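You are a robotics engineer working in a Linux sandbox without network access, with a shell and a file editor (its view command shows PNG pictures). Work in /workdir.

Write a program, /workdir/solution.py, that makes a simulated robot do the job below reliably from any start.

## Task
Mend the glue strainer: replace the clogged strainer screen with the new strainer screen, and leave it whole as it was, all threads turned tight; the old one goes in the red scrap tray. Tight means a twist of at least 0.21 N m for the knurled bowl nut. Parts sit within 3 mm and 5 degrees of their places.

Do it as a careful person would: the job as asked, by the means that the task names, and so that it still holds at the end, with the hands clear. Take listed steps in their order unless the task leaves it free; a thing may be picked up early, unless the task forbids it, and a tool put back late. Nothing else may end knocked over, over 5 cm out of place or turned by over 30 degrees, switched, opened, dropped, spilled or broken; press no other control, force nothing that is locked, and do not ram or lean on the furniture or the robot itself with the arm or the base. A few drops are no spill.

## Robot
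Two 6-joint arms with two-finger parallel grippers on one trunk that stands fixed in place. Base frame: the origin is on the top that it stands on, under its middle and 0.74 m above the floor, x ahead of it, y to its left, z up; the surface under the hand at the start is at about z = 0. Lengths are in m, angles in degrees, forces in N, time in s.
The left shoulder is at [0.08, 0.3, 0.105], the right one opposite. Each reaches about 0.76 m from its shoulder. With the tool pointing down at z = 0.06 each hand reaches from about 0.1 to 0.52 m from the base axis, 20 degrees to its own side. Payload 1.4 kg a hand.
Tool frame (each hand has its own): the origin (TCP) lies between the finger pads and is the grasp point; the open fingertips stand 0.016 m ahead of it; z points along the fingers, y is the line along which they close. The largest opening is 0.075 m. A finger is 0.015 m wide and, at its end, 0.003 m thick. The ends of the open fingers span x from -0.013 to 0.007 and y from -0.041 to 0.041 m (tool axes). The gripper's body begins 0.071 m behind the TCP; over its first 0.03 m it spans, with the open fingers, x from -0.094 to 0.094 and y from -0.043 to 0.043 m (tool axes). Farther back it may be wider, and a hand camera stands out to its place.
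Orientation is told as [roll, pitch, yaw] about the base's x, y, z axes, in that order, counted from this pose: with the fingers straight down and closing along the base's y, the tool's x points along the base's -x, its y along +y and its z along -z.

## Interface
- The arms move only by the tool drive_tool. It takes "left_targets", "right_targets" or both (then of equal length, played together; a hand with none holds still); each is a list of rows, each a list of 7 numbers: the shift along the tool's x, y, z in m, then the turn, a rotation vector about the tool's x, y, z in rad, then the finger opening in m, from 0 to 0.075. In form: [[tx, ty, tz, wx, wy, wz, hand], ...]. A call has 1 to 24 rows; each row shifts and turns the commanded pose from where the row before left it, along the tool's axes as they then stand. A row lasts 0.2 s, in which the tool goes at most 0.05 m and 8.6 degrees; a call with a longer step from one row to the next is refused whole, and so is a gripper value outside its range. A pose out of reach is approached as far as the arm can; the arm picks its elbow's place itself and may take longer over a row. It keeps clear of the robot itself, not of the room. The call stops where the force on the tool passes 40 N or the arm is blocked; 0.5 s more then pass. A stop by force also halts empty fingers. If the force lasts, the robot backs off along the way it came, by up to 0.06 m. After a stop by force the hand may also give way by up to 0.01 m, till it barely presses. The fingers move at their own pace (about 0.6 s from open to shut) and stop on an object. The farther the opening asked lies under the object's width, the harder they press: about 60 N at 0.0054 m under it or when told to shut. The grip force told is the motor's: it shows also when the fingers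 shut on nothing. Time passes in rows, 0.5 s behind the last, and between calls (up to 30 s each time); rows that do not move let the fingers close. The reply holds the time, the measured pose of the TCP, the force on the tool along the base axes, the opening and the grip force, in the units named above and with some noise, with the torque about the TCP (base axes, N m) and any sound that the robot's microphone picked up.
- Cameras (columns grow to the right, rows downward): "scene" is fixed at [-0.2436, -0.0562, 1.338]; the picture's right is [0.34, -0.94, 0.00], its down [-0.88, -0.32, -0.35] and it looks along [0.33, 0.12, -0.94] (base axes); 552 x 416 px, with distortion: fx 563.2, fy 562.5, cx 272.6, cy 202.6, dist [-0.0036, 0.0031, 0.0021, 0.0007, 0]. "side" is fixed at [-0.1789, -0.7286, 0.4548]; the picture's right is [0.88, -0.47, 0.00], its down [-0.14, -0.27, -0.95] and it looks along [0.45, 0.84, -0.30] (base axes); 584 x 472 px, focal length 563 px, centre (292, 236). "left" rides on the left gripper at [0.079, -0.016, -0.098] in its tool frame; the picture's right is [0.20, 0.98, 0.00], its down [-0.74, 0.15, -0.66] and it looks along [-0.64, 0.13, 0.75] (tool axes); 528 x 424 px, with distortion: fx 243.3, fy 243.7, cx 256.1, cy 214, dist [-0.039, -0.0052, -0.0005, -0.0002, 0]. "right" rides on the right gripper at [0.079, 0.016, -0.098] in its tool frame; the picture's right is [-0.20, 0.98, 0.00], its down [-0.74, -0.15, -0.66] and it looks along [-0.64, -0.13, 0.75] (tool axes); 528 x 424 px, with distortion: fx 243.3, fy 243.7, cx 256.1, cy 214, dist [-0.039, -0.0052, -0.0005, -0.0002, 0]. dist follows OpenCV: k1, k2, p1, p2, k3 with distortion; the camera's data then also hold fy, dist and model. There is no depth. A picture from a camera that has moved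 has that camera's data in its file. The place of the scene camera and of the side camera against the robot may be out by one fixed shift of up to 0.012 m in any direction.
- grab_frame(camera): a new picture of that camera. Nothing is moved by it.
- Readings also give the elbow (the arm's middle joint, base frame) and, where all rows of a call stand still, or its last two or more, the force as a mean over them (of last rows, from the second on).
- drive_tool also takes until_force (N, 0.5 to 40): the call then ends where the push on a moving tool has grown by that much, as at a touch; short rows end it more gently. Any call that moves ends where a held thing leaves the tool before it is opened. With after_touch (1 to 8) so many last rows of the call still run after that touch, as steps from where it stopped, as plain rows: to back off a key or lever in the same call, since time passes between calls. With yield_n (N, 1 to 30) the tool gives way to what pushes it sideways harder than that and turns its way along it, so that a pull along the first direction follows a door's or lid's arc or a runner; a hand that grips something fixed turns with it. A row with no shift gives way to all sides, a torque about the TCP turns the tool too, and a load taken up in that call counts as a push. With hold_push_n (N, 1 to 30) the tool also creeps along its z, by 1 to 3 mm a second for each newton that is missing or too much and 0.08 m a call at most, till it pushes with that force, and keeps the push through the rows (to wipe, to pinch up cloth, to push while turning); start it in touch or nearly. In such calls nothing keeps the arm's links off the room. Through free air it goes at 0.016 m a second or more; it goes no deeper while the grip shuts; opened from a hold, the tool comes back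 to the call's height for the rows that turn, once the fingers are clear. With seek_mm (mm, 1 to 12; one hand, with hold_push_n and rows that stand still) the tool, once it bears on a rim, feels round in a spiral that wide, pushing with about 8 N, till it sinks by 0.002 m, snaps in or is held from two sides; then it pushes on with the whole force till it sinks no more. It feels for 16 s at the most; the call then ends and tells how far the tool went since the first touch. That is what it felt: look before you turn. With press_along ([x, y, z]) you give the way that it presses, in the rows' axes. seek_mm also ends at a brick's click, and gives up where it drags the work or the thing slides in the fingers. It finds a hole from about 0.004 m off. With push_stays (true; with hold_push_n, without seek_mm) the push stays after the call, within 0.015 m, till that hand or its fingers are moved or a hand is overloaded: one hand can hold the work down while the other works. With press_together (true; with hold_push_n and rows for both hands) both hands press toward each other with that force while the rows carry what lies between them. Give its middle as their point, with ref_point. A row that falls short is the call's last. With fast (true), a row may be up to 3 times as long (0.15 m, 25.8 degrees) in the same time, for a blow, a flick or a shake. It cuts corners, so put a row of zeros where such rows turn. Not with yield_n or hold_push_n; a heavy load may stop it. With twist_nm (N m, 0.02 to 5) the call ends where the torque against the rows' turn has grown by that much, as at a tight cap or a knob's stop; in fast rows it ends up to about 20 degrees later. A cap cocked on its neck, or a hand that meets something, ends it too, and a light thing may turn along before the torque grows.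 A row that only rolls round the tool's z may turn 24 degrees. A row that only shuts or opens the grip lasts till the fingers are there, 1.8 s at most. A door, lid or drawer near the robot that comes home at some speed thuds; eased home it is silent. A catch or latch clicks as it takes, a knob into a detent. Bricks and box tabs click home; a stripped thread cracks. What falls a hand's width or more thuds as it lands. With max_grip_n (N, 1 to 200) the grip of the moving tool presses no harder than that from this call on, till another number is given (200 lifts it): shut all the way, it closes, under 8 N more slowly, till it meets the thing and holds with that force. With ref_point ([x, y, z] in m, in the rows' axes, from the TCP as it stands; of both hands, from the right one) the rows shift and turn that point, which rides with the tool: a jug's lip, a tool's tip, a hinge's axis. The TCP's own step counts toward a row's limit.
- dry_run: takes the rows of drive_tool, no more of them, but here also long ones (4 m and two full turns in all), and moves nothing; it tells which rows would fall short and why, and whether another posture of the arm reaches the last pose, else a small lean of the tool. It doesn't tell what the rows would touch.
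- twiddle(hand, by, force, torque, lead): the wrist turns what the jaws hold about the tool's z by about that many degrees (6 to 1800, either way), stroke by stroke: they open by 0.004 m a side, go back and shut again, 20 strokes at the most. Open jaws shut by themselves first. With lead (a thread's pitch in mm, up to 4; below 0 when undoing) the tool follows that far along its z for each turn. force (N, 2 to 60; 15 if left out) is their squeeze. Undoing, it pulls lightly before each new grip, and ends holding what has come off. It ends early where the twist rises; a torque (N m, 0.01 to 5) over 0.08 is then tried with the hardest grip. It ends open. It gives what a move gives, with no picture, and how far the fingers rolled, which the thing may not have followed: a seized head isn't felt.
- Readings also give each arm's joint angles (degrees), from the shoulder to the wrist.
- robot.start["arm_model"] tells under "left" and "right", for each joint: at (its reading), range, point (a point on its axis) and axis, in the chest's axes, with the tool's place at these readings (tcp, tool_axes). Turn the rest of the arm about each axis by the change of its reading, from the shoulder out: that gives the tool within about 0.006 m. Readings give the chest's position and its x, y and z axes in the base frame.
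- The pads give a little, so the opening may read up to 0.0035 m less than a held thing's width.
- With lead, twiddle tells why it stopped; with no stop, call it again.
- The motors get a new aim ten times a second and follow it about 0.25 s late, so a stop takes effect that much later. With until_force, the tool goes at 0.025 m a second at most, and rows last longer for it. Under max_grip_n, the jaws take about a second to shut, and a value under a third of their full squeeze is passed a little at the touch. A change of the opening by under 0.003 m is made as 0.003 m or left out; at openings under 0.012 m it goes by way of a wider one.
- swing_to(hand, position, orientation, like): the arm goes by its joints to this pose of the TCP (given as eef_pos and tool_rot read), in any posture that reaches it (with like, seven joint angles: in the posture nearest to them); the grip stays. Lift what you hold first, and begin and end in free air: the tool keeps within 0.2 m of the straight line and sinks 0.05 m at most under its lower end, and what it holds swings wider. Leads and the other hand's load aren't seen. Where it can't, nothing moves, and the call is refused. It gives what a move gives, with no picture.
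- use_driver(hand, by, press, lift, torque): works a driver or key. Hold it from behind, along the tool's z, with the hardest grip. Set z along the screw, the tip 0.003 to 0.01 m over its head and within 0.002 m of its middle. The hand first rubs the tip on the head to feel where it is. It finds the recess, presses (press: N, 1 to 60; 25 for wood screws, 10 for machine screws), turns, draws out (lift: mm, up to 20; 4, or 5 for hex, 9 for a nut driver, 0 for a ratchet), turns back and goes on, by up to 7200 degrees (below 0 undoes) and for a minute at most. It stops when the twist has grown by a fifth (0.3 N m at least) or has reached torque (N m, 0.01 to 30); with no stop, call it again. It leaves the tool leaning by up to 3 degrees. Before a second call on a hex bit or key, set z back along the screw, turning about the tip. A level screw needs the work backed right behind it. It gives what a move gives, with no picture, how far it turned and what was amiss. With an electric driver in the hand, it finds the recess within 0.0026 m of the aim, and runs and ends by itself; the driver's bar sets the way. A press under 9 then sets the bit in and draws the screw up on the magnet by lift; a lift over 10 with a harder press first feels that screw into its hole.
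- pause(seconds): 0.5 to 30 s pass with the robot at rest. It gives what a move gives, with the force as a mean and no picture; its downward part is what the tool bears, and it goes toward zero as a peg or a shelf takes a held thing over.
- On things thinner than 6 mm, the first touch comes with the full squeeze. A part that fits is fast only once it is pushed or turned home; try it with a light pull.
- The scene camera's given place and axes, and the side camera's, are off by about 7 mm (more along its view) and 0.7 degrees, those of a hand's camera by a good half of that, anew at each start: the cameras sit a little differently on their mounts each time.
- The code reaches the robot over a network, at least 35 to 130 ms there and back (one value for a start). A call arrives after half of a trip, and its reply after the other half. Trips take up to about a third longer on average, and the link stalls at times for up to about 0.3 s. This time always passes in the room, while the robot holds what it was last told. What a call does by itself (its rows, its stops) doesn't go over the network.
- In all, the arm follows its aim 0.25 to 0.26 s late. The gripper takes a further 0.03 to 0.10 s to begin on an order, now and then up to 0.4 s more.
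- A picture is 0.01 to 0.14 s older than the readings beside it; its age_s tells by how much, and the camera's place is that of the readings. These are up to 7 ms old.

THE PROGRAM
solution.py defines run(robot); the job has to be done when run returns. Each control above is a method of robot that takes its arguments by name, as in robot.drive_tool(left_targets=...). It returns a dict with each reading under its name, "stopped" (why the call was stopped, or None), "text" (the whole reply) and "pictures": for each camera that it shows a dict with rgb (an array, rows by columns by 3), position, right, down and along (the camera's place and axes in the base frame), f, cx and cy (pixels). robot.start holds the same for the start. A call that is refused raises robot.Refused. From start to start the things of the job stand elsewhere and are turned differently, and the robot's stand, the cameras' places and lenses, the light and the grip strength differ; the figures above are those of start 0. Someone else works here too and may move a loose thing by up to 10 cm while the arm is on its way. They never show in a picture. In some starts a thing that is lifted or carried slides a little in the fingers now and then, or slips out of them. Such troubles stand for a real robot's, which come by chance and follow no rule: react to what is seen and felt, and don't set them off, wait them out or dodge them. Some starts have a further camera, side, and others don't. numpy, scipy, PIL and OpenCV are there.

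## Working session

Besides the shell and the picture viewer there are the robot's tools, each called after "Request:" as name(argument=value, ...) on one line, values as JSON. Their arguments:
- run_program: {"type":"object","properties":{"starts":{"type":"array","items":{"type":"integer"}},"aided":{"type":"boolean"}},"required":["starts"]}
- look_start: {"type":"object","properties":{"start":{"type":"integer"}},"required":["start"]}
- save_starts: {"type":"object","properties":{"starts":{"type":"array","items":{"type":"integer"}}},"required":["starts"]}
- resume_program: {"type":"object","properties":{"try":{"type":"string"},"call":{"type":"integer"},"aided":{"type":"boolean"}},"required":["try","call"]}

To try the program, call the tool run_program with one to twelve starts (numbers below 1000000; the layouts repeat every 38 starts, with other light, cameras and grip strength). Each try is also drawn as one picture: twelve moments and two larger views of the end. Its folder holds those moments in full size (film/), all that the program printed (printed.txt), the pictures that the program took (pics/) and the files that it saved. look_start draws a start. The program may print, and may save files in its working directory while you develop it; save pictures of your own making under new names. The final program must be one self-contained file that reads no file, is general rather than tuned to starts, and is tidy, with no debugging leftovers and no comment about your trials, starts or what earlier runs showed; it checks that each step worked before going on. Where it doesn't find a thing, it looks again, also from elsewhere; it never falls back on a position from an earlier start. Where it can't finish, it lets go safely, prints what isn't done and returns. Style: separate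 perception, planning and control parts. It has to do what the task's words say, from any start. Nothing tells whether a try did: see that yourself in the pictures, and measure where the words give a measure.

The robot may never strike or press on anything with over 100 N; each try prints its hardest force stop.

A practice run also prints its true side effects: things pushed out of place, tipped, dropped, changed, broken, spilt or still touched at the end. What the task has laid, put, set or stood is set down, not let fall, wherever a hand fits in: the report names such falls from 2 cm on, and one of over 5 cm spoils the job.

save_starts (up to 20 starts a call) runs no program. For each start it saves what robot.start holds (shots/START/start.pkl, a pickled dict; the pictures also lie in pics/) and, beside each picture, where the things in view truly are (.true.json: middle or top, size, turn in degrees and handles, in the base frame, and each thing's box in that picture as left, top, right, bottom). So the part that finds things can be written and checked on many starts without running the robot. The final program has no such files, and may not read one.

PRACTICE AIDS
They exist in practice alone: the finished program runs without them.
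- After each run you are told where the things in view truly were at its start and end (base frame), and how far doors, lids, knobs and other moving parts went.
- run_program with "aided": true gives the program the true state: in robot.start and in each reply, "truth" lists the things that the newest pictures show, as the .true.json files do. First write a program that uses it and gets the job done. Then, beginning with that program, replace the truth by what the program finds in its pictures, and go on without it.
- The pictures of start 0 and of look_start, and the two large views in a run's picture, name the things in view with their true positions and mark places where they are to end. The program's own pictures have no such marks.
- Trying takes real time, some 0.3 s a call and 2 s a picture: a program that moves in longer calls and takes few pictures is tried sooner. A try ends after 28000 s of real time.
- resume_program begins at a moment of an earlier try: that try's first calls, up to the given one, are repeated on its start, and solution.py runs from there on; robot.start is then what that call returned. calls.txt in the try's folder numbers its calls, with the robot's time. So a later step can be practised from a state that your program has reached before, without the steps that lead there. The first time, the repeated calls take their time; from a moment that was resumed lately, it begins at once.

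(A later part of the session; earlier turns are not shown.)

```bash
cd /workdir && sed -n 380,720p src/50_task.py; cat build.py; cat tools/brief.py tools/devhook.py
```

```text
        check_place(20 * MM)
        if self.work_space(arm, part, False, grip.opening).room(np.array([grasp(above), grasp()])) < min(grip.room, 2 * ENOUGH) - 4 * MM:
            raise Trouble(f"there is no room to take the {part.name}")
        arm.close_in(grasp(part.top() + 0.014 - tip_height(grip.in_hand)), 0.012)
        check_place(8 * MM)
        arm.close_in(grasp(3 * MM))
        arm.close_in(grasp())
        self.shut_on(arm, part, frames[part])
        self.way_back = grasp(hover_height(False))
        self.scene.remove(part)
        self.back_out(arm)
        self.look(arm)

    # ---- letting go

    def let_go(self, arm):
        arm.set_jaws(opening_for(arm.load))
        arm.load = None

    def set_down(self, arm, place, heading, in_tray=False):
        part = arm.load

        def holding(height):
            return tool_for(place + height * UP, heading, arm.in_hand)

        self.come_over(arm, holding(hover_height(False) - place[2]))
        seen, _ = self.look_down(arm)
        if in_tray:
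            if TRAY not in seen:
                self.way_back = None
                self.find(TRAY)
            if TRAY not in seen or np.linalg.norm(self.goal_place(part, SCRAP) - place) > 0.02:
                raise Trouble("the tray is not where it was")
            place = self.goal_place(part, SCRAP)
        elif self.space(arm, opening_for(part), load=part_spheres(part, arm.in_hand)).room(holding(0.0)[None]) < ENOUGH:
            raise Trouble("the place is not free")
        arm.close_in(holding(10 * MM), 0.012)
        arm.close_in(holding(-PRESS), 0.004)
        for deeper in (2, 3):
            if self.load_height(arm) < place[2] - 2 * MM:
                arm.slide(holding(-deeper * PRESS), 0.004)
        frame = arm.load_frame()
        LOG('down', arm=arm)
        self.let_go(arm)
        self.scene.frames[part] = level_pose(*frame[:2, 3], heading, place[2])
        self.way_back = raised(arm.tool(), clear_height(part, arm.in_hand))
        self.back_out(arm)
        if part in self.look_down(arm)[1]:
            self.scene.lose(part)
            raise Trouble(f"the {part.name} does not rest where it was put")

    def put_aside(self, arm, goal=ASIDE):
        """Let the load wait on the top, on its way to a goal; nearer to standing if it is not and the grip allows."""
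        part, target = arm.load, self.goal_place(arm.load, goal)
        next_arm = self.nearest_arm(target)
        for tilt in righter_tilts(part, arm.in_hand) + [part.tilt]:
            held, in_hand = part.tilted(tilt), retilted(part, arm.in_hand, tilt)
            space = self.space(arm, opening_for(part), load=part_spheres(held, in_hand))
            found = parking_place(space, held, in_hand, target, next_arm.chain.base)
            if found is not None:
                part.tilt, arm.in_hand = tilt, in_hand
                return self.set_down(arm, *found)
        raise Trouble(f"there is no place for the {part.name}")

    def over_stud(self, arm, heading, height, aside=(0, 0)):
        """The tool pose that holds the load on the stud's axis with its underside at a height."""
        return tool_for(self.stud() + [*aside, height], heading, arm.in_hand)

    def load_height(self, arm):
        return place_of(arm.load_frame())[2]

    def take_aim(self, arm):
        """Look at the load and the stud."""
        self.look(arm, at_stud=True)
        if not is_firm(arm.load, arm.in_hand):
            raise Trouble(f"the {arm.load.name} has slid in the fingers")

    def thread_on(self, arm, heading, rest):
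        """Bring the load over the stud and down to the height `rest`, or at least past its entry."""
        part = arm.load
        self.come_over(arm, self.over_stud(arm, heading, hover_height(True)))
        self.take_aim(arm)
        arm.settle(self.over_stud(arm, heading, hover_height(True)), 1.5 * MM)
        for along, across in TRIAL_SHIFTS:
            aside = (turn(heading * UP) @ [along, across, 0])[:2]
            if part.entry < STUD_TOP:
                arm.slide(self.over_stud(arm, heading, part.entry + 12 * MM), 0.008)
                self.take_aim(arm)
            for height in (8, 5.5, 3):
                arm.close_in(self.over_stud(arm, heading, part.entry + height * MM, aside))
                if height == 8:
                    self.take_aim(arm)
            if self.load_height(arm) > part.entry + 8 * MM:
                raise Trouble(f"the {part.name} meets something too early")
            LOG('entry', arm=arm, job=self)
            arm.close_in(self.over_stud(arm, heading, max(part.entry - 9 * MM, rest - PRESS), aside), 0.003)
            LOG('entered', arm=arm, job=self)
            if self.load_height(arm) < max(part.entry - 5 * MM, rest + 2 * MM):
                return
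            LOG('NOTE', what='did not enter')
            arm.slide(self.over_stud(arm, heading, part.entry + 12 * MM))
        raise Trouble(f"the {part.name} does not go onto the stud")

    def put_on_stud(self, arm, heading):
        part = arm.load
        if part is self.nut:
            self.start_thread(arm, heading)
        else:
            self.thread_on(arm, heading, part.seat)
            arm.slide(self.over_stud(arm, heading, part.seat - PRESS), 0.005)
            self.look(arm)
            LOG('seated', arm=arm, job=self)
            if self.load_height(arm) > part.seat + 3 * MM:
                raise Trouble(f"the {part.name} does not go down to its seat")
        self.let_go(arm)
        self.scene.stack.append(part)

    # ---- the nut

    def nut_height(self):
        return self.nut.seat + THREAD_PITCH * np.clip(self.turns_out, 0, THREAD_TURNS)

    def stroke(self, arm, in_hand, start, end, press=0.0, **options):
        """Turn the hand round the stud from one heading to another, along the thread if it holds the nut."""
        u = np.linspace(0, 1, int(abs(end - start) / (7.8 * DEG)) + 2)[1:]
        before = self.nut_height()
        self.turns_out += (end - start) / (2 * np.pi) * (arm.load is not None)
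        heights = before + (self.nut_height() - before) * u - press
        return arm.sweep(tool_for(self.stud() + np.outer(heights, UP), start + (end - start) * u, in_hand), **options)

    def hand_heading(self, arm, near):
        return near + wrap(yaw_of(arm.tool()) + np.pi - near)

    def regrip(self, arm, in_hand, start, end):
        """Open, turn the hand back and shut it on the nut again."""
        arm.set_jaws(opening_for(self.nut))
        arm.load = None
        hindrance = self.stroke(arm, in_hand, start, end)
        if hindrance:
            raise Trouble(f"the hand was held up: {hindrance}")
        place = self.stud() + self.nut_height() * UP
        arm.settle(tool_for(place, end, in_hand), 1.5 * MM, 2)
        self.shut_on(arm, self.nut, pose(place))

    def lifts(self, arm, in_hand, heading):
        """Whether the nut follows a light pull."""
        before, place = self.load_height(arm), self.stud() + self.nut_height() * UP
        arm.slide(tool_for(place + 9 * MM * UP, heading, in_hand), 0.004)
        LOG('pull', rise=self.load_height(arm) - before, arm=arm)
        if self.load_height(arm) - before > 4 * MM:
            return True
        arm.slide(tool_for(place, heading, in_hand))
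        return False

    def strokes(self, arm, in_hand, middle):
        first, last = stroke_headings(self.work_space(arm, self.nut, True), self.stud(), self.nut, in_hand, middle)
        LOG('strokes', first=(first - middle) / DEG, last=(last - middle) / DEG)
        if last - first < 40 * DEG:
            raise Trouble("there is no room to turn the nut")
        return first, last

    def reach_nut(self, grip):
        grip.arm.slide(tool_for(self.stud() + self.nut_height() * UP, grip.heading, grip.in_hand))
        self.look(grip.arm, at_stud=True)
        return self.strokes(grip.arm, grip.in_hand, grip.heading)

    def unscrew(self, grip):
        arm, in_hand, heading = grip.arm, grip.in_hand, grip.heading
        first, last = self.reach_nut(grip)
        if self.turns_out > THREAD_TURNS - 0.5:
            self.regrip(arm, in_hand, heading, heading)
            if self.lifts(arm, in_hand, heading):
                return
        while self.turns_out < 2 * THREAD_TURNS:
            self.regrip(arm, in_hand, heading, first)
            heading = first
            for end in [grip.heading, last] if self.turns_out > THREAD_TURNS - 0.5 else [last]:
                hindrance = self.stroke(arm, in_hand, heading, end)
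                LOG('undo', turns=self.turns_out, arm=arm, stop=hindrance)
                if hindrance:
                    raise Trouble(f"the nut does not turn: {hindrance}")
                heading = end
                if end == grip.heading and self.lifts(arm, in_hand, heading):
                    return
        raise Trouble("the nut does not come off")

    def start_thread(self, arm, heading):
        """Set the nut on the stud and turn it till the thread holds it."""
        self.turns_out = THREAD_TURNS
        first, _ = self.strokes(arm, arm.in_hand, heading)
        self.thread_on(arm, heading, self.nut_height())
        end = max(first + 10 * DEG, heading - 70 * DEG)
        self.stroke(arm, arm.in_hand, heading, end, 4 * MM, twist_nm=TWIST_STOP)
        LOG('screw', turns=self.turns_out, arm=arm)
        if self.lifts(arm, arm.in_hand, self.hand_heading(arm, end)):
            self.back_out(arm)
            self.put_aside(arm, STUD_SEAT)
            self.scene.lose(self.nut)
            raise Trouble("the thread does not take the nut")

    def is_tight(self, arm):
        """Whether the nut stands the twist that it has to."""
        return any(arm.twist(-1.5 * DEG) > TWIST_PROOF for _ in range(8))

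    def tighten(self):
        grip = self.choose_grip(self.nut, ASIDE)
        arm, in_hand, heading = grip.arm, grip.in_hand, grip.heading
        self.calibrate(arm)
        arm.set_jaws(grip.opening)
        self.come_over(arm, tool_for(self.stud() + (hover_height(True) + 0.012) * UP, heading, in_hand))
        self.look(arm, at_stud=True)
        first, last = self.reach_nut(grip)
        while self.turns_out > -THREAD_TURNS:
            self.regrip(arm, in_hand, heading, last)
            hindrance = self.stroke(arm, in_hand, last, first, 3 * MM, twist_nm=TWIST_STOP)
            LOG('screw', turns=self.turns_out, arm=arm, stop=hindrance)
            if hindrance and self.is_tight(arm):
                LOG('tight', arm=arm)
                self.let_go(arm)
                if self.turns_out > THREAD_TURNS / 3:
                    self.scene.unseated[self.nut] = self.nut_height()
                    raise Trouble("the nut has jammed above its seat")
                self.tight = True
                return
            heading = self.hand_heading(arm, (first + last) / 2)
            self.turns_out += (heading - first) / (2 * np.pi)
        raise Trouble("the nut does not come tight")

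    # ---- the order of the work

    def next_part(self):
        """The part that has to be dealt with next, or None if all are where they belong."""
        scene = self.scene
        if self.at_work.load is not None:
            return self.at_work.load
        for part in self.wanted + [self.old_screen]:
            if not scene.knows(part):
                return part
        if scene.unseated or scene.stack != self.wanted[:len(scene.stack)]:
            return scene.stack[-1]
        if not scene.in_tray(self.old_screen):
            return self.old_screen
        return next((part for part in self.wanted if part not in scene.stack), None)

    def goal_of(self, part):
        if part is self.old_screen:
            return SCRAP
        below = [other for other in self.scene.stack if other is not part]
        return STUD_SEAT if below == self.wanted[:self.wanted.index(part)] else ASIDE

    def put(self, arm, goal):
        """Put the load at its goal, or where it can be taken with a better grip. Returns whether it got there."""
        part = arm.load
        heading, room = (None, -1) if goal is ASIDE else self.heading_at(arm, part, arm.in_hand, goal)
        if room < ENOUGH or (goal is STUD_SEAT and not is_firm(part, arm.in_hand)):
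            self.put_aside(arm, goal)
            return goal is ASIDE
        if goal is SCRAP:
            self.set_down(arm, self.goal_place(part, SCRAP), heading, in_tray=True)
        else:
            self.put_on_stud(arm, heading)
        return True

    def advance(self):
        """Do the next stage of the work."""
        part = self.next_part()
        LOG('STEP', part=part and (part.name + ' ' + self.goal_of(part)))
        if part is None:
            self.tighten()
            self.come_clear()
            self.rest(self.at_work)
            self.watch()
        elif part is self.at_work.load:
            if self.put(self.at_work, self.goal_of(part)):
                self.setbacks = 0
        elif self.scene.knows(part):
            self.take(part, self.goal_of(part))
        else:
            self.recover(part)

    def come_clear(self):
        """Bring the hand up from among the things, open unless it carries a part."""
        arm = self.at_work
        if arm.load is not None and arm.load not in self.scene.stack and not arm.holds(arm.load):
            LOG('DROP', part=arm.load, arm=arm)
            self.scene.lose(arm.load)
            arm.load = None
        if arm.load in self.scene.stack or (arm.load is None and arm.jaws == 0):
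            arm.set_jaws(max(arm.opening() + 0.015, 0.05))
            arm.load = None
        self.back_out(arm)

    def undone(self):
        """What is left of the job."""
        left = [] if self.scene.in_tray(self.old_screen) else ["the clogged screen is not in the scrap tray"]
        left += [f"the {part.name} is not in its place" for part in self.wanted
                 if part not in self.scene.stack or part in self.scene.unseated]
        return left + ([] if self.tight else ["the nut has not been tightened"])

    def work(self):
        self.survey()
        for _ in range(MOST_STAGES):
            if not self.undone():
                return
            try:
                self.advance()
            except Trouble as trouble:
                LOG('TROUBLE', what=str(trouble))
                self.setbacks += 1
                if self.setbacks > MOST_SETBACKS:
                    raise
            with suppress(Trouble):
                self.come_clear()
        raise Trouble("the work does not get on")

    def leave(self):
        """Put down what is held, and take the hands away."""
        arm = self.at_work
        with suppress(Trouble):
            self.come_clear()
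            if arm.load is not None:
                self.put_aside(arm)
        with suppress(Trouble):
            self.come_clear()
            self.rest(arm)

    def run(self):
        try:
            self.work()
            print("Done: the strainer has its new screen and is tight; the old screen is in the tray.")
        except Trouble as trouble:
            print(f"Stopped: {trouble}. Not done:", "; ".join(self.undone()))
            if self.at_work is not None:
                self.leave()


def run(robot):
    Job(robot).run()
import sys,glob,re
mode=sys.argv[1]
s='\n\n\n'.join(open(f).read().strip('\n') for f in sorted(glob.glob('/workdir/src/*.py')))+'\n'
if mode=='final':
    s=re.sub(r'^ *LOG\(.*\n','',s,flags=re.M).replace('except Trouble as trouble:\n                self.recover','except Trouble:\n                self.recover')
else:
    s+=open('/workdir/tools/devlog.py').read()+open('/workdir/tools/devhook.py').read()
    for a in sys.argv[2:]:
        if ':' in a: r,n=a.split(':'); s+=f"REPLAY=({glob.glob('/workdir/runs/'+r+'*')[0]+'/calls.pkl'!r},{n})\n"
        else: s+=open(a).read()
open('/workdir/solution.py','w').write(s); compile(s,'solution.py','exec'); print(len(s.splitlines()),'lines')
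"""One line per trouble of the given runs."""
import sys,glob,re
for d in sorted(glob.glob('/workdir/runs/'+sys.argv[1]+'_*'),key=lambda d:int(re.findall(r'\d+',d)[-1])):
    L=open(d+'/out.txt').read().splitlines(); step=''; print('==',d.split('/')[-1],[l[:120] for l in L if l.startswith(('Done','Stopped'))],L[-1][:10])
    for l in L:
        if ' STEP ' in l: step=l.split('STEP part')[1].replace(' goal','')
        if re.search('TROUBLE|DROP|NOTE|Error',l): print('   ',l.replace('TROUBLE what ','').replace('array','').replace('; the commanded pose is now the measured one','')[:210],'<'+step)


import time as _time
np.set_printoptions(precision=1, suppress=True, linewidth=220)
_R = [None]; _HOOK = [None]; _T0 = _time.process_time()
_NAMES = {'nut': 'knurled bowl nut', 'collar': 'red sealing collar', 'bowl': 'clear strainer bowl', 'retainer': 'blue screen retainer',
          'clogged screen': 'clogged strainer screen', 'new screen': 'new strainer screen', 'scrap tray': 'red scrap tray'}
def _true(name):
    t = _R[0].truth.get(_NAMES.get(name))
    return '%s y%.0f t%.0f' % (np.array(t['centre']) * 1e3, t['yaw'], t['tilt']) if t else None
def LOG(tag, **k):
    if _HOOK[0]: _HOOK[0](tag, k)
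    r = _R[0]; out = []
    if tag == 'sight':
        b = k['best']
        if b.frame is None: return
        out = [k['thing'], 'tilt %.0f yaw %.0f' % (getattr(b.thing, 'tilt', 0) / DEG, yaw_of(b.frame) / DEG), 'n', k['n'], 'at', place_of(b.frame) * 1e3, 'col %.2f sight %.2f match %.2f merit %.2f' % (b.colour, b.in_sight, b.matched, b.merit())]
    elif tag == 'held':
        b = k['best']; out = [b.thing.name, 'step', step_between(k['before'], b.frame) / np.repeat([MM, DEG], 3), 'col %.2f match %.2f' % (b.colour, b.matched)]
    elif tag == 'strainer':
        f = k['fit']; tip = lambda F: carry(F, np.array([[0, 0, .14]]))[0]
        out = ['sight %.2f match %.2f' % (f.in_sight, f.matched), 'tip', (tip(f.frame) - tip(k['expected'])) * 1e3]
    elif tag == 'DROP':
        out = [k['part'].name, 'tool', place_of(k['arm'].tool()) * 1e3]
        for wait in (0, 1.0, 3.0):
            if wait: r.pause(seconds=wait)
            r.truth.pop(_NAMES[k['part'].name], None)
            for cam in [c for c in ('scene', 'side') if c in r.start['pictures']]: r.grab_frame(camera=cam)
            out += ['|', _true(k['part'].name)]
    elif tag == 'travel': out = [k['arm'].side, len(k['route']), k['route'][-1] / DEG, k['margin']]
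    else:
        for n, v in k.items():
            if n == 'arm':
                out += ['tool', place_of(v.tool()) * 1e3, 'lag', step_between(v.aim, v.chain.forward(v.read))[[0, 1, 2, 5]] / [MM, MM, MM, DEG], 'F', v.value('force'), 'M', np.round(v.value('torque'), 2).tolist(), 'op', v.opening()]
                if v.load is not None:
                    F = v.load_frame(); out += ['| load', carry(F, np.array([[0, 0, v.load.top() / 2]]))[0] * 1e3, 'tilt', F[:2, 2] / DEG, 'true', _true(v.load.name)]
            elif n not in ('view', 'job'): out += [n, np.round(v, 4) if isinstance(v, float) else v]
    print('%3d %5.1f %3.0f %s' % (r.n, r.t, _time.process_time() - _T0, tag), *out)
_run = run
def run(robot):
    _R[0] = _Rec(robot, globals().get('REPLAY'))
    try: _run(_R[0])
    except Exception:
        import traceback; print(traceback.format_exc()); _b.print('CRASH', traceback.format_exc()[-300:])
    _b.print(*[l[:90] for l in open('out.txt').read().splitlines() if l.startswith(('Done', 'Stopped'))], '| troubles', open('out.txt').read().count('TROUBLE'))
```

```bash
cd /workdir && python tools/brief.py 018; ls runs | tail -14; cat tools/common.py /tmp/m1.py /tmp/r1.py; cat tools/devlog.py
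```

```text
== 018_start0 ['Done: the strainer has its new screen and is tight; the old screen is in the tray.'] Done: the 
== 018_start9 ['Done: the strainer has its new screen and is tight; the old screen is in the tray.'] Done: the 
    353 581.0  64 the bowl is not where it was < bowl onto the stud
    441 906.6 225 NOTE what found bowl tilt 0.0 at [171.1 -49.    5.8] yaw 0 true [177. -43.  45.] y-118 t0 < bowl onto the stud
== 018_start11 ['Done: the strainer has its new screen and is tight; the old screen is in the tray.'] Done: the 
== 018_start13 ['Done: the strainer has its new screen and is tight; the old screen is in the tray.'] Done: the 
    243 416.4  30 the bowl is not where it was < bowl onto the stud
    256 461.7  58 NOTE what found bowl tilt 0.0 at [189.  309.1  -0.6] yaw -1 true [184. 312.  41.] y-5 t0 < bowl onto the stud
== 018_start15 ['Done: the strainer has its new screen and is tight; the old screen is in the tray.'] Done: the 
== 018_start16 ['Stopped: the fingers missed the retainer. Not done: the clogged screen is not in the scrap tray; the new screen is not i'] 544 1580.5
    142 289.2  15 the left arm was held up: stopped in row 15 (left hand): the held thing left the tool < bowl aside
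    150 294.7  15 DROP bowl tool [166.8 151.  220. ] | [166. 146. 105.] y-90 t19 | [166. 146. 105.] y-90 t19 | [166. 146. 105.] y-90 t19 < bowl aside
    294 866.5 363 the bowl is nowhere to be seen < bowl aside
    418 1424.0 682 NOTE what found bowl tilt 90.0 at [ 531.4 -758.6    2.9] yaw 32 true [166. 146. 105.] y-90 t19 < bowl aside
    432 1451.6 683 the fingers missed the retainer < retainer aside
    447 1471.1 685 the fingers missed the retainer < retainer aside
    462 1490.7 686 the fingers missed the retainer < retainer aside
    477 1509.8 687 the fingers missed the retainer < retainer aside
    492 1526.0 688 the fingers missed the retainer < retainer aside
    505 1540.2 690 the fingers missed the retainer < retainer aside
    517 1552.4 691 the fingers missed the retainer < retainer aside
    529 1564.7 692 the fingers missed the retainer < retainer aside
    542 1577.5 693 the fingers missed the retainer < retainer aside
== 018_start17 ['Done: the strainer has its new screen and is tight; the old screen is in the tray.'] Done: the 
    284 497.7  38 NOTE what did not enter < collar onto the stud
== 018_start18 ['Done: the strainer has its new screen and is tight; the old screen is in the tray.'] Done: the 
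== 018_start19 ['Done: the strainer has its new screen and is tight; the old screen is in the tray.'] Done: the 
    186 357.3  24 the new screen is not where it was < new screen onto the stud
    200 392.9  38 NOTE what found new screen tilt 0.0 at [ 38.3 121.1  -4. ] yaw 0 true [ 43. 122.  31.] y50 t0 < new screen onto the stud
== 018_start21 ['Done: the strainer has its new screen and is tight; the old screen is in the tray.'] Done: the 
    252 445.5  34 NOTE what did not enter < bowl onto the stud
== 018_start22 ['Done: the strainer has its new screen and is tight; the old screen is in the tray.'] Done: the 
== 018_start23 ['Stopped: the work does not get on. Not done: the clogged screen is not in the scrap tray; the new screen is not in its p'] 1021 1501.
    161 321.0  18 the left arm was held up: stopped in row 11 (left hand): the held thing left the tool < clogged screen into the tray
    169 326.4  18 DROP clogged screen tool [166.1 102.1 169.2] | [170. 100.  73.] y-97 t0 | [170. 100.  73.] y-97 t0 | [170. 100.  73.] y-97 t0 < clogged screen into the tray
    173 330.5  18 NOTE what found clogged screen tilt 0.0 at [169.4  99.8  42.7] yaw 0 true [170. 100.  73.] y-97 t0 < clogged screen into the tray
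    821 1203.8 186 the left arm was held up: stopped in row 7 (left hand): the held thing left the tool < clogged screen into the tray
    829 1209.2 186 DROP clogged screen tool [114.7   0.5 121.5] | [112.  -2.  31.] y-93 t0 | [112.  -2.  31.] y-93 t0 | [112.  -2.  31.] y-93 t0 < clogged screen into the tray
    843 1244.8 201 NOTE what found clogged screen tilt 0.0 at [112.8  -5.7   0.2] yaw -3 true [112.  -2.  31.] y-93 t0 < clogged screen into the tray
    981 1434.0 239 the left arm was held up: stopped in row 6 (left hand): the held thing left the tool < clogged screen into the tray
    989 1439.4 239 DROP clogged screen tool [113.9  -0.  104.6] | [104.  -1.  31.] y-96 t0 | [104.  -1.  31.] y-96 t0 | [104.  -1.  31.] y-96 t0 < clogged screen into the tray
    1003 1476.0 253 NOTE what found clogged screen tilt 0.0 at [103.6  -5.1  -0.5] yaw 1 true [104.  -1.  31.] y-96 t0 < clogged screen into the tray
017_start7
017_start9
018_start0
018_start11
018_start13
018_start15
018_start16
018_start17
018_start18
018_start19
018_start21
018_start22
018_start23
018_start9
import pickle, json, os, glob, numpy as np, cv2
def load(s): return pickle.load(open(f'/workdir/shots/{s}/start.pkl','rb'))
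def truth(s):
    T={}
    for f in glob.glob(f'/workdir/shots/{s}/pics/*.true.json'):
        for t in json.load(open(f))['things']: T.setdefault(t['name'],t)
    return T
STARTS=sorted(int(x) for x in os.listdir('/workdir/shots') if os.path.exists(f'/workdir/shots/{x}/start.pkl'))
def save(name,rgb): cv2.imwrite('/workdir/view/'+name,np.ascontiguousarray(rgb[:,:,::-1]))
def mont(ims,cols,w=None,h=None):
    if w: ims=[cv2.resize(i,(w,h),interpolation=cv2.INTER_AREA if w<i.shape[1] else cv2.INTER_CUBIC) for i in ims]
    ims=list(ims)
    while len(ims)%cols: ims.append(np.zeros_like(ims[0]))
    return np.vstack([np.hstack(ims[i:i+cols]) for i in range(0,len(ims),cols)])
def lab(im,s,sc=0.6):
    im=np.ascontiguousarray(im).copy(); cv2.putText(im,str(s),(5,18),0,sc,(255,255,0),2); return im
def rundir(r): return (glob.glob(f"/workdir/runs/{r}")+sorted(glob.glob(f"/workdir/runs/{r}_*")))[0]
def runlog(r): return pickle.load(open(rundir(r)+"/log.pkl","rb"))
def pics(L): return [(e[1],e[2],e[3]['pictures'][e[2]],e[3]) for e in L if e[0]=='pic']
def calls(r):
    L=[]
    with open(rundir(r)+'/calls.pkl','rb') as f:
        try:
            while True: L.append(pickle.load(f))
        except EOFError: pass
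    return L
def src(*names):
    g={}
    for n in names: 
        f=(glob.glob(f'/workdir/src/{n}*')+glob.glob(f'/workdir/{n}'))[0]; exec(compile(open(f).read(),f,'exec'),g)
    return g
import sys; sys.path.insert(0,'/workdir/tools')
from common import *
L=calls(sys.argv[1]); ims=[]
for n in map(int,sys.argv[2:]):
    e=L[n]; cam=e[1]['camera']; ims.append(lab(e[2]['pictures'][cam]['rgb'],n))
save('m.png',mont(ims,3,528,424))
import sys; sys.path.insert(0,'/workdir/tools')
from common import *
L=calls(sys.argv[1]); a,b=int(sys.argv[2]),int(sys.argv[3]); side=sys.argv[4]; names=sys.argv[5:]
for n in range(a,b+1):
    k,kw,r=L[n]
    if isinstance(r,str): print(n,k,r); continue
    T=[(t['name'][:8],(np.array(t['centre'])*1e3).round().tolist(),round(t['tilt'])) for t in r.get('truth',[]) if any(x in t['name'] for x in names)]
    if k=='grab_frame': print(n,kw['camera'],T)
    else: print(n,r['t'],len(kw.get(side+'_targets',[])),{a:b for a,b in kw.items() if 'targets' not in a},r[side+'_eef_pos'],r[side+'_opening'],r[side+'_gripper_force'],r[side+'_force'],r['stopped'],r.get('sound',''),T)


import builtins as _b, pickle as _pk
_out = open('out.txt', 'w')
def print(*a, **k): _b.print(*a, **k, file=_out, flush=True)
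class _Rec:
    """Logs every call; can replay the first calls of an earlier log."""
    def __init__(s, robot, replay=None):
        s._r = robot; s.Refused = robot.Refused; s.start = robot.start; s._f = open('calls.pkl', 'wb'); s._replay = []
        if replay:
            L = []
            with open(replay[0], 'rb') as f:
                try:
                    while True: L.append(_pk.load(f))
                except EOFError: pass
            s.start = L[0][2]; s._replay = L[1:replay[1] + 1]
        s.n = 0; s.t = 0; s.truth = {}; s._note(('start', {}, s.start))
    def _note(s, e):
        _pk.dump(e, s._f); s._f.flush()
        if isinstance(e[2], dict):
            s.t = e[2].get('t', s.t)
            for t in e[2].get('truth', []): s.truth[t['name']] = t
    def __getattr__(s, name):
        def call(**kw):
            s.n += 1
            if s._replay:
                e = s._replay.pop(0); assert e[0] == name, ('replay diverged', s.n, e[0], name); r = e[2]
            else:
                try: r = getattr(s._r, name)(**kw)
                except s.Refused as x: r = str(x)
            s._note((name, kw, r))
            if isinstance(r, str): raise s.Refused(r)
            return r
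        return call
```

```bash
cd /workdir && sed -n '/^14[0-9]/,/^16[0-9]/p' runs/018_start16/out.txt | cut -c1-260 | head -50; python /tmp/r1.py 018_start16 128 158 left bowl | cut -c1-260
```

```text
142 289.2  15 TROUBLE what the left arm was held up: stopped in row 15 (left hand): the held thing left the tool; the commanded pose is now the measured one
150 294.7  15 DROP bowl tool [166.8 151.  220. ] | [166. 146. 105.] y-90 t19 | [166. 146. 105.] y-90 t19 | [166. 146. 105.] y-90 t19
152 296.9  15 STEP part bowl aside
152 296.9  16 viewpoints n 73
152 296.9  16 travel left 2 [ 64.1 -27.4 103.9  85.2  92.1   8.5] 0.03
154 298.4  16 strainer sight 0.85 match 0.78 tip [ 0.3 -1.1  0. ]
154 298.4  16 look tool [130.9 157.3 211.8] lag [ 2.8 -1.5  0.3  0.6] F [-0.3 -1.2  0.7] M [0.0, -0.05, 0.03] op 0.0497
154 298.4  16 sight bowl tilt 0 yaw 0 n 14 at [170.1 148.8  40.8] col 0.15 sight 0.61 match 0.28 merit 0.36
154 298.4  16 onstud part bowl xyz [ 0.3 -0.8 -1.2] matched 0.28 colour 0.145 in_sight 0.6098
154 298.4  16 viewpoints n 75
154 298.4  16 travel left 3 [ 45.7  -6.   97.6  85.5  78.  -72.4] 0.03
156 301.9  16 strainer sight 0.80 match 0.85 tip [-0.2 -0.5 -0.3]
156 301.9  16 look tool [230.6 133.3 174.3] lag [-1.5 -0.1 -0.7  0.3] F [-0.9  0.5 -1.3] M [-0.03, 0.01, 0.03] op 0.0497
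156 301.9  16 sight bowl tilt 0 yaw 0 n 14 at [168.6 148.9  44.2] col 0.30 sight 0.62 match 0.26 merit 0.51
156 301.9  16 onstud part bowl xyz [-1.1 -0.7  2.2] matched 0.2647 colour 0.3036 in_sight 0.622
156 301.9  16 travel left 2 [-59.  -14.  103.7  70.6  91.    0.7] 0.03
159 309.5  17 sight bowl tilt 0 yaw -0 n 25522 at [-55.9 191.7  -0. ] col 0.66 sight 1.00 match 0.22 merit 0.88
159 309.5  21 sight bowl tilt 90 yaw 12 n 136236 at [-82.9 288.4  -0. ] col 0.66 sight 1.00 match 0.20 merit 0.85
159 309.5  22 sight bowl tilt 180 yaw -0 n 25522 at [-55.9 191.7  -0. ] col 0.66 sight 1.00 match 0.23 merit 0.89
159 309.5  26 sight bowl tilt -90 yaw 13 n 136236 at [-84.  289.3   0. ] col 0.62 sight 1.00 match 0.27 merit 0.89
160 309.5  26 sight bowl tilt 0 yaw -0 n 21775 at [241.6 -46.6  -0.1] col 0.77 sight 0.81 match 0.27 merit 1.01
128 269.5 1 {} [0.2957, 0.2315, 0.0195] 0.0446 0.1 [-1.0, 0.3, 1.0] None  [('clear st', [171.0, 150.0, 83.0], 0), ('knurled ', [295.0, 56.0, 9.0], 0)]
129 271.9 9 {} [0.2945, 0.2322, 0.1014] 0.0446 0.0 [-0.5, 0.9, -1.7] None  [('clear st', [171.0, 150.0, 83.0], 0), ('knurled ', [295.0, 56.0, 9.0], 0)]
130 left [('clear st', [171.0, 150.0, 83.0], 0), ('knurled ', [295.0, 56.0, 9.0], 0)]
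131 scene [('clear st', [171.0, 150.0, 83.0], 0), ('knurled ', [295.0, 56.0, 9.0], 0)]
132 273.9 1 {} [0.2945, 0.231, 0.1021] 0.0745 0.0 [-0.4, -0.1, -1.1] None  [('clear st', [171.0, 150.0, 83.0], 0), ('knurled ', [295.0, 56.0, 9.0], 0)]
133 276.4 10 {} [0.1686, 0.1486, 0.2235] 0.0745 0.0 [0.7, -0.2, -0.1] None  [('clear st', [171.0, 150.0, 83.0], 0), ('knurled ', [295.0, 56.0, 9.0], 0)]
134 left [('clear st', [171.0, 150.0, 83.0], 0), ('knurled ', [295.0, 56.0, 9.0], 0)]
135 279.2 10 {} [0.1671, 0.1489, 0.1199] 0.0745 0.0 [1.1, -1.1, 0.6] None  [('clear st', [171.0, 150.0, 83.0], 0), ('knurled ', [295.0, 56.0, 9.0], 0)]
136 left [('clear st', [171.0, 150.0, 83.0], 0), ('knurled ', [295.0, 56.0, 9.0], 0)]
137 280.5 3 {} [0.1682, 0.1477, 0.1133] 0.0745 0.1 [1.1, -0.2, 1.2] None  [('clear st', [171.0, 150.0, 83.0], 0), ('knurled ', [295.0, 56.0, 9.0], 0)]
138 281.6 2 {} [0.1667, 0.1491, 0.1109] 0.0745 0.1 [0.6, 0.0, 0.0] None  [('clear st', [171.0, 150.0, 83.0], 0), ('knurled ', [295.0, 56.0, 9.0], 0)]
139 282.6 2 {} [0.167, 0.1487, 0.1112] 0.0745 0.1 [-1.5, 0.5, -0.3] None  [('clear st', [171.0, 150.0, 83.0], 0), ('knurled ', [295.0, 56.0, 9.0], 0)]
140 283.6 2 {} [0.1674, 0.148, 0.1124] 0.0745 0.0 [-0.9, -0.8, -1.0] None  [('clear st', [171.0, 150.0, 83.0], 0), ('knurled ', [295.0, 56.0, 9.0], 0)]
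141 285.3 1 {'max_grip_n': 25} [0.1677, 0.1481, 0.1121] 0.0554 24.5 [0.5, -0.6, 0.1] None  [('clear st', [171.0, 151.0, 83.0], 0), ('knurled ', [295.0, 56.0, 9.0], 0)]
142 289.2 16 {} [0.1692, 0.1463, 0.2229] 0.0308 0.2 [-0.8, 0.0, -2.0] stopped in row 15 (left hand): the held thing left the tool; the commanded pose is now the measured one  [('clear st', [166.0, 146.0, 105.0], 19), ('knurled ', [295.0, 56.0, 9.0], 0)]
143 scene [('clear st', [166.0, 146.0, 105.0], 19), ('knurled ', [295.0, 56.0, 9.0], 0)]
144 side [('clear st', [166.0, 146.0, 105.0], 19), ('knurled ', [295.0, 56.0, 9.0], 0)]
145 290.9 0 {'seconds': 1.0} [0.1688, 0.146, 0.2228] 0.0 16.0 [0.7, 0.5, 1.0] None  [('clear st', [166.0, 146.0, 105.0], 19), ('knurled ', [295.0, 56.0, 9.0], 0)]
146 scene [('clear st', [166.0, 146.0, 105.0], 19), ('knurled ', [295.0, 56.0, 9.0], 0)]
147 side [('clear st', [166.0, 146.0, 105.0], 19), ('knurled ', [295.0, 56.0, 9.0], 0)]
148 294.7 0 {'seconds': 3.0} [0.1688, 0.146, 0.2228] 0.0 15.8 [0.9, 0.7, 0.4] None  [('clear st', [166.0, 146.0, 105.0], 19), ('knurled ', [295.0, 56.0, 9.0], 0)]
149 scene [('clear st', [166.0, 146.0, 105.0], 19), ('knurled ', [295.0, 56.0, 9.0], 0)]
150 side [('clear st', [166.0, 146.0, 105.0], 19), ('knurled ', [295.0, 56.0, 9.0], 0)]
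151 295.9 1 {} [0.1692, 0.1463, 0.2228] 0.0497 0.1 [0.0, 0.1, 0.1] None  [('clear st', [166.0, 146.0, 105.0], 19), ('knurled ', [295.0, 56.0, 9.0], 0)]
152 296.9 2 {} [0.17, 0.1481, 0.2251] 0.0497 0.0 [-0.9, 0.2, 0.4] None  [('clear st', [166.0, 146.0, 105.0], 19), ('knurled ', [295.0, 56.0, 9.0], 0)]
153 298.4 4 {} [0.1317, 0.1517, 0.214] 0.0497 0.0 [-0.3, -1.2, 0.7] None  [('clear st', [166.0, 146.0, 105.0], 19), ('knurled ', [295.0, 56.0, 9.0], 0)]
154 left [('clear st', [166.0, 146.0, 105.0], 19), ('knurled ', [295.0, 56.0, 9.0], 0)]
155 301.9 13 {} [0.2312, 0.1279, 0.1755] 0.0497 0.1 [-0.9, 0.5, -1.3] None  [('clear st', [166.0, 146.0, 105.0], 19), ('knurled ', [295.0, 56.0, 9.0], 0)]
156 left [('clear st', [166.0, 146.0, 105.0], 19), ('knurled ', [295.0, 56.0, 9.0], 0)]
157 307.5 24 {} [0.2487, 0.4504, 0.181] 0.0497 0.0 [0.5, -0.7, 1.2] None  [('clear st', [166.0, 146.0, 105.0], 19), ('knurled ', [295.0, 56.0, 9.0], 0)]
158 309.5 7 {} [0.1866, 0.5104, 0.1846] 0.0497 0.0 [0.5, 0.0, 0.0] None  [('clear st', [166.0, 146.0, 105.0], 19), ('knurled ', [295.0, 56.0, 9.0], 0)]
```

```bash
cd /workdir && grep -E "STEP|grip|TROUBLE|down" runs/018_start23/out.txt | cut -c1-230 | sed -n 1,60p
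```

```text
 25  42.3   9 STEP part nut aside
 26  42.3  10 grip part nut side left room 0.0219 play 0.01 tilt 0.0 pitch 10.0 heading 0.0
 92 221.1  10 STEP part nut aside
 96 228.4  11 down tool [294.8 -48.2  18.5] lag [5.8 2.8 1.5 0.5] F [ 1.3 -2.   2.9] M [0.09, 0.06, 0.02] op 0.0305 | load [296.4 -49.9   7. ] tilt [-0.2  0.2] true [294. -53.   9.] y0 t0
 99 231.7  11 STEP part collar aside
100 231.7  12 grip part collar side left room 0.0184 play 0.01 tilt 0.0 pitch 10.0 heading 0.0
110 243.2  12 STEP part collar aside
114 253.1  12 down tool [205.3 430.5  17.1] lag [2.2 2.7 6.7 0.3] F [0.8 0.5 6. ] M [-0.09, 0.12, 0.02] op 0.0235 | load [205.4 431.8   3.6] tilt [ 0.  -0.2] true [214. 431.   5.] y45 t0
117 256.8  13 STEP part bowl aside
118 256.8  13 grip part bowl side left room 0.0335 play 0.01 tilt 0.0 pitch 25.0 heading 0.0
127 273.5  13 STEP part bowl aside
131 281.4  14 down tool [159.8 -94.2  69.8] lag [5.7 0.6 5.8 0.5] F [ 0.6 -1.6  3.4] M [0.1, 0.09, -0.04] op 0.054 | load [161.3 -98.9  44.3] tilt [-0.5  1.2] true [160. -99.  45.] y-105 t0
134 284.3  14 STEP part retainer aside
135 284.3  15 grip part retainer side left room 0.0244 play 0.01 tilt 0.0 pitch 10.0 heading 0.0
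144 296.3  15 STEP part retainer aside
148 303.8  16 down tool [250.2  -1.5  17.3] lag [6.3 3.  4.7 0.4] F [-1.4  1.7  4.7] M [0.07, 0.09, -0.03] op 0.0351 | load [250.6  -4.1   4. ] tilt [0.1 0.1] true [251.  -5.   6.] y-117 t0
151 307.1  17 STEP part clogged screen into the tray
152 307.1  18 grip part clogged screen side left room 0.0221 play 0.01 tilt 0.0 pitch 20.0 heading 0.0
161 321.0  18 TROUBLE what the left arm was held up: stopped in row 11 (left hand): the held thing left the tool; the commanded pose is now the measured one
171 329.2  18 STEP part clogged screen into the tray
173 330.5  18 STEP part clogged screen into the tray
176 331.8  19 grip part clogged screen side left room 0.0202 play 0.01 tilt 0.0 pitch 15.0 heading 0.0
186 345.8  20 STEP part clogged screen into the tray
190 353.5  20 down tool [248.  -79.9  49.4] lag [-0.4 -0.   5.4 -0.1] F [ 1.7 -2.1  4.5] M [0.05, -0.02, 0.01] op 0.0335 | load [250.1 -80.8  29.7] tilt [-0.1  0.3] true [247. -83.  31.] y-65 t1
193 356.2  21 STEP part clogged screen into the tray
194 356.2  23 grip part clogged screen side left room 0.0244 play 0.01 tilt 0.0 pitch 20.0 heading 50.0
204 370.9  24 STEP part clogged screen into the tray
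208 376.6  25 down tool [246.2 -80.7  49.2] lag [-1.   0.2  1.2 -0.1] F [ 1.5 -2.1  1.7] M [0.05, 0.0, -0.01] op 0.0335 | load [250.4 -80.5  30. ] tilt [-0.1  0.1] true [247. -84.  31.] y-61 t0
211 379.3  26 STEP part clogged screen into the tray
212 379.3  28 grip part clogged screen side left room 0.0233 play 0.01 tilt 0.0 pitch 20.0 heading 50.0
222 393.4  29 STEP part clogged screen into the tray
226 399.7  30 down tool [245.2 -63.1  51.7] lag [-0.2  1.   5.4  0. ] F [-0.1 -0.6  2.5] M [0.08, 0.03, 0.05] op 0.0338 | load [249.8 -65.6  29.9] tilt [-0.2  0.2] true [247. -68.  31.] y-69 t0
229 402.4  31 STEP part clogged screen into the tray
230 402.4  33 grip part clogged screen side left room 0.0205 play 0.01 tilt 0.0 pitch 25.0 heading 50.0
240 417.8  35 STEP part clogged screen into the tray
244 426.5  36 down tool [99.2 14.3 50.4] lag [-0.3 -0.4  4.2 -0.1] F [-0.5 -0.5  3.4] M [0.14, 0.01, 0.02] op 0.0338 | load [100.3   8.7  30.3] tilt [0.1 0.5] true [98. 11. 31.] y-138 t0
247 429.2  36 STEP part clogged screen into the tray
248 429.2  38 grip part clogged screen side left room 0.0213 play 0.01 tilt 0.0 pitch 5.0 heading 40.0
258 444.6  39 STEP part clogged screen into the tray
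262 450.9  40 down tool [98.8 10.2 47.4] lag [1.1 0.6 3.8 0.2] F [-0.1 -0.2  3.1] M [0.1, -0.06, -0.01] op 0.0335 | load [100.2   9.   29.1] tilt [-0.   0.4] true [99. 11. 31.] y-145 t1
265 453.6  41 STEP part clogged screen into the tray
266 453.6  43 grip part clogged screen side left room 0.0266 play 0.01 tilt 0.0 pitch 30.0 heading -80.0
276 471.2  44 STEP part clogged screen into the tray
280 478.3  45 down tool [101.9  16.7  50.6] lag [-0.3  0.3  4.7 -0.1] F [-0.5  1.6  1.7] M [0.13, 0.05, -0.03] op 0.034 | load [99.5  9.3 30.4] tilt [-0.   0.5] true [100.  13.  31.] y-104 t1
283 481.1  45 STEP part clogged screen into the tray
284 481.1  47 grip part clogged screen side left room 0.0216 play 0.01 tilt 0.0 pitch 10.0 heading 40.0
294 498.1  49 STEP part clogged screen into the tray
300 507.5  50 down tool [130.1  -6.8  47. ] lag [ 0.1 -0.3 12.9  0.2] F [-0.4 -0.7  7.8] M [0.21, -0.12, 0.05] op 0.0332 | load [130.3  -5.5  27.2] tilt [0.  0.4] true [128.  -3.  31.] y-137 t0
303 510.2  50 STEP part clogged screen into the tray
304 510.2  52 grip part clogged screen side left room 0.0215 play 0.01 tilt 0.0 pitch 20.0 heading -10.0
314 524.6  53 STEP part clogged screen into the tray
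318 530.9  54 down tool [113.9  -1.   49.6] lag [-0.7  0.3  4.   0. ] F [-0.1 -0.1  3.5] M [0.12, -0.02, 0.06] op 0.034 | load [115.1  -5.   29.7] tilt [-0.3  0.3] true [113.  -3.  31.] y-131 t1
321 533.6  55 STEP part clogged screen into the tray
322 533.6  56 grip part clogged screen side left room 0.026 play 0.01 tilt 0.0 pitch 20.0 heading -10.0
332 547.7  58 STEP part clogged screen into the tray
336 555.1  58 down tool [112.4  -1.9  50.7] lag [-1.3  0.8  6.4  0.1] F [-0.3  0.6  4.9] M [0.11, -0.07, 0.07] op 0.034 | load [114.9  -4.4  31. ] tilt [-0.   0.2] true [113.  -4.  31.] y-90 t1
339 557.9  59 STEP part clogged screen into the tray
340 557.9  61 grip part clogged screen side left room 0.0255 play 0.01 tilt 0.0 pitch 20.0 heading -10.0
350 573.1  62 STEP part clogged screen into the tray
354 579.7  63 down tool [113.4  -1.6  49.4] lag [-1.  -0.8  4.6 -0. ] F [ 0.  -0.2  3.6] M [0.11, 0.03, 0.0] op 0.0338 | load [114.6  -6.2  29.7] tilt [0.1 0.2] true [113.  -4.  31.] y-76 t0
```

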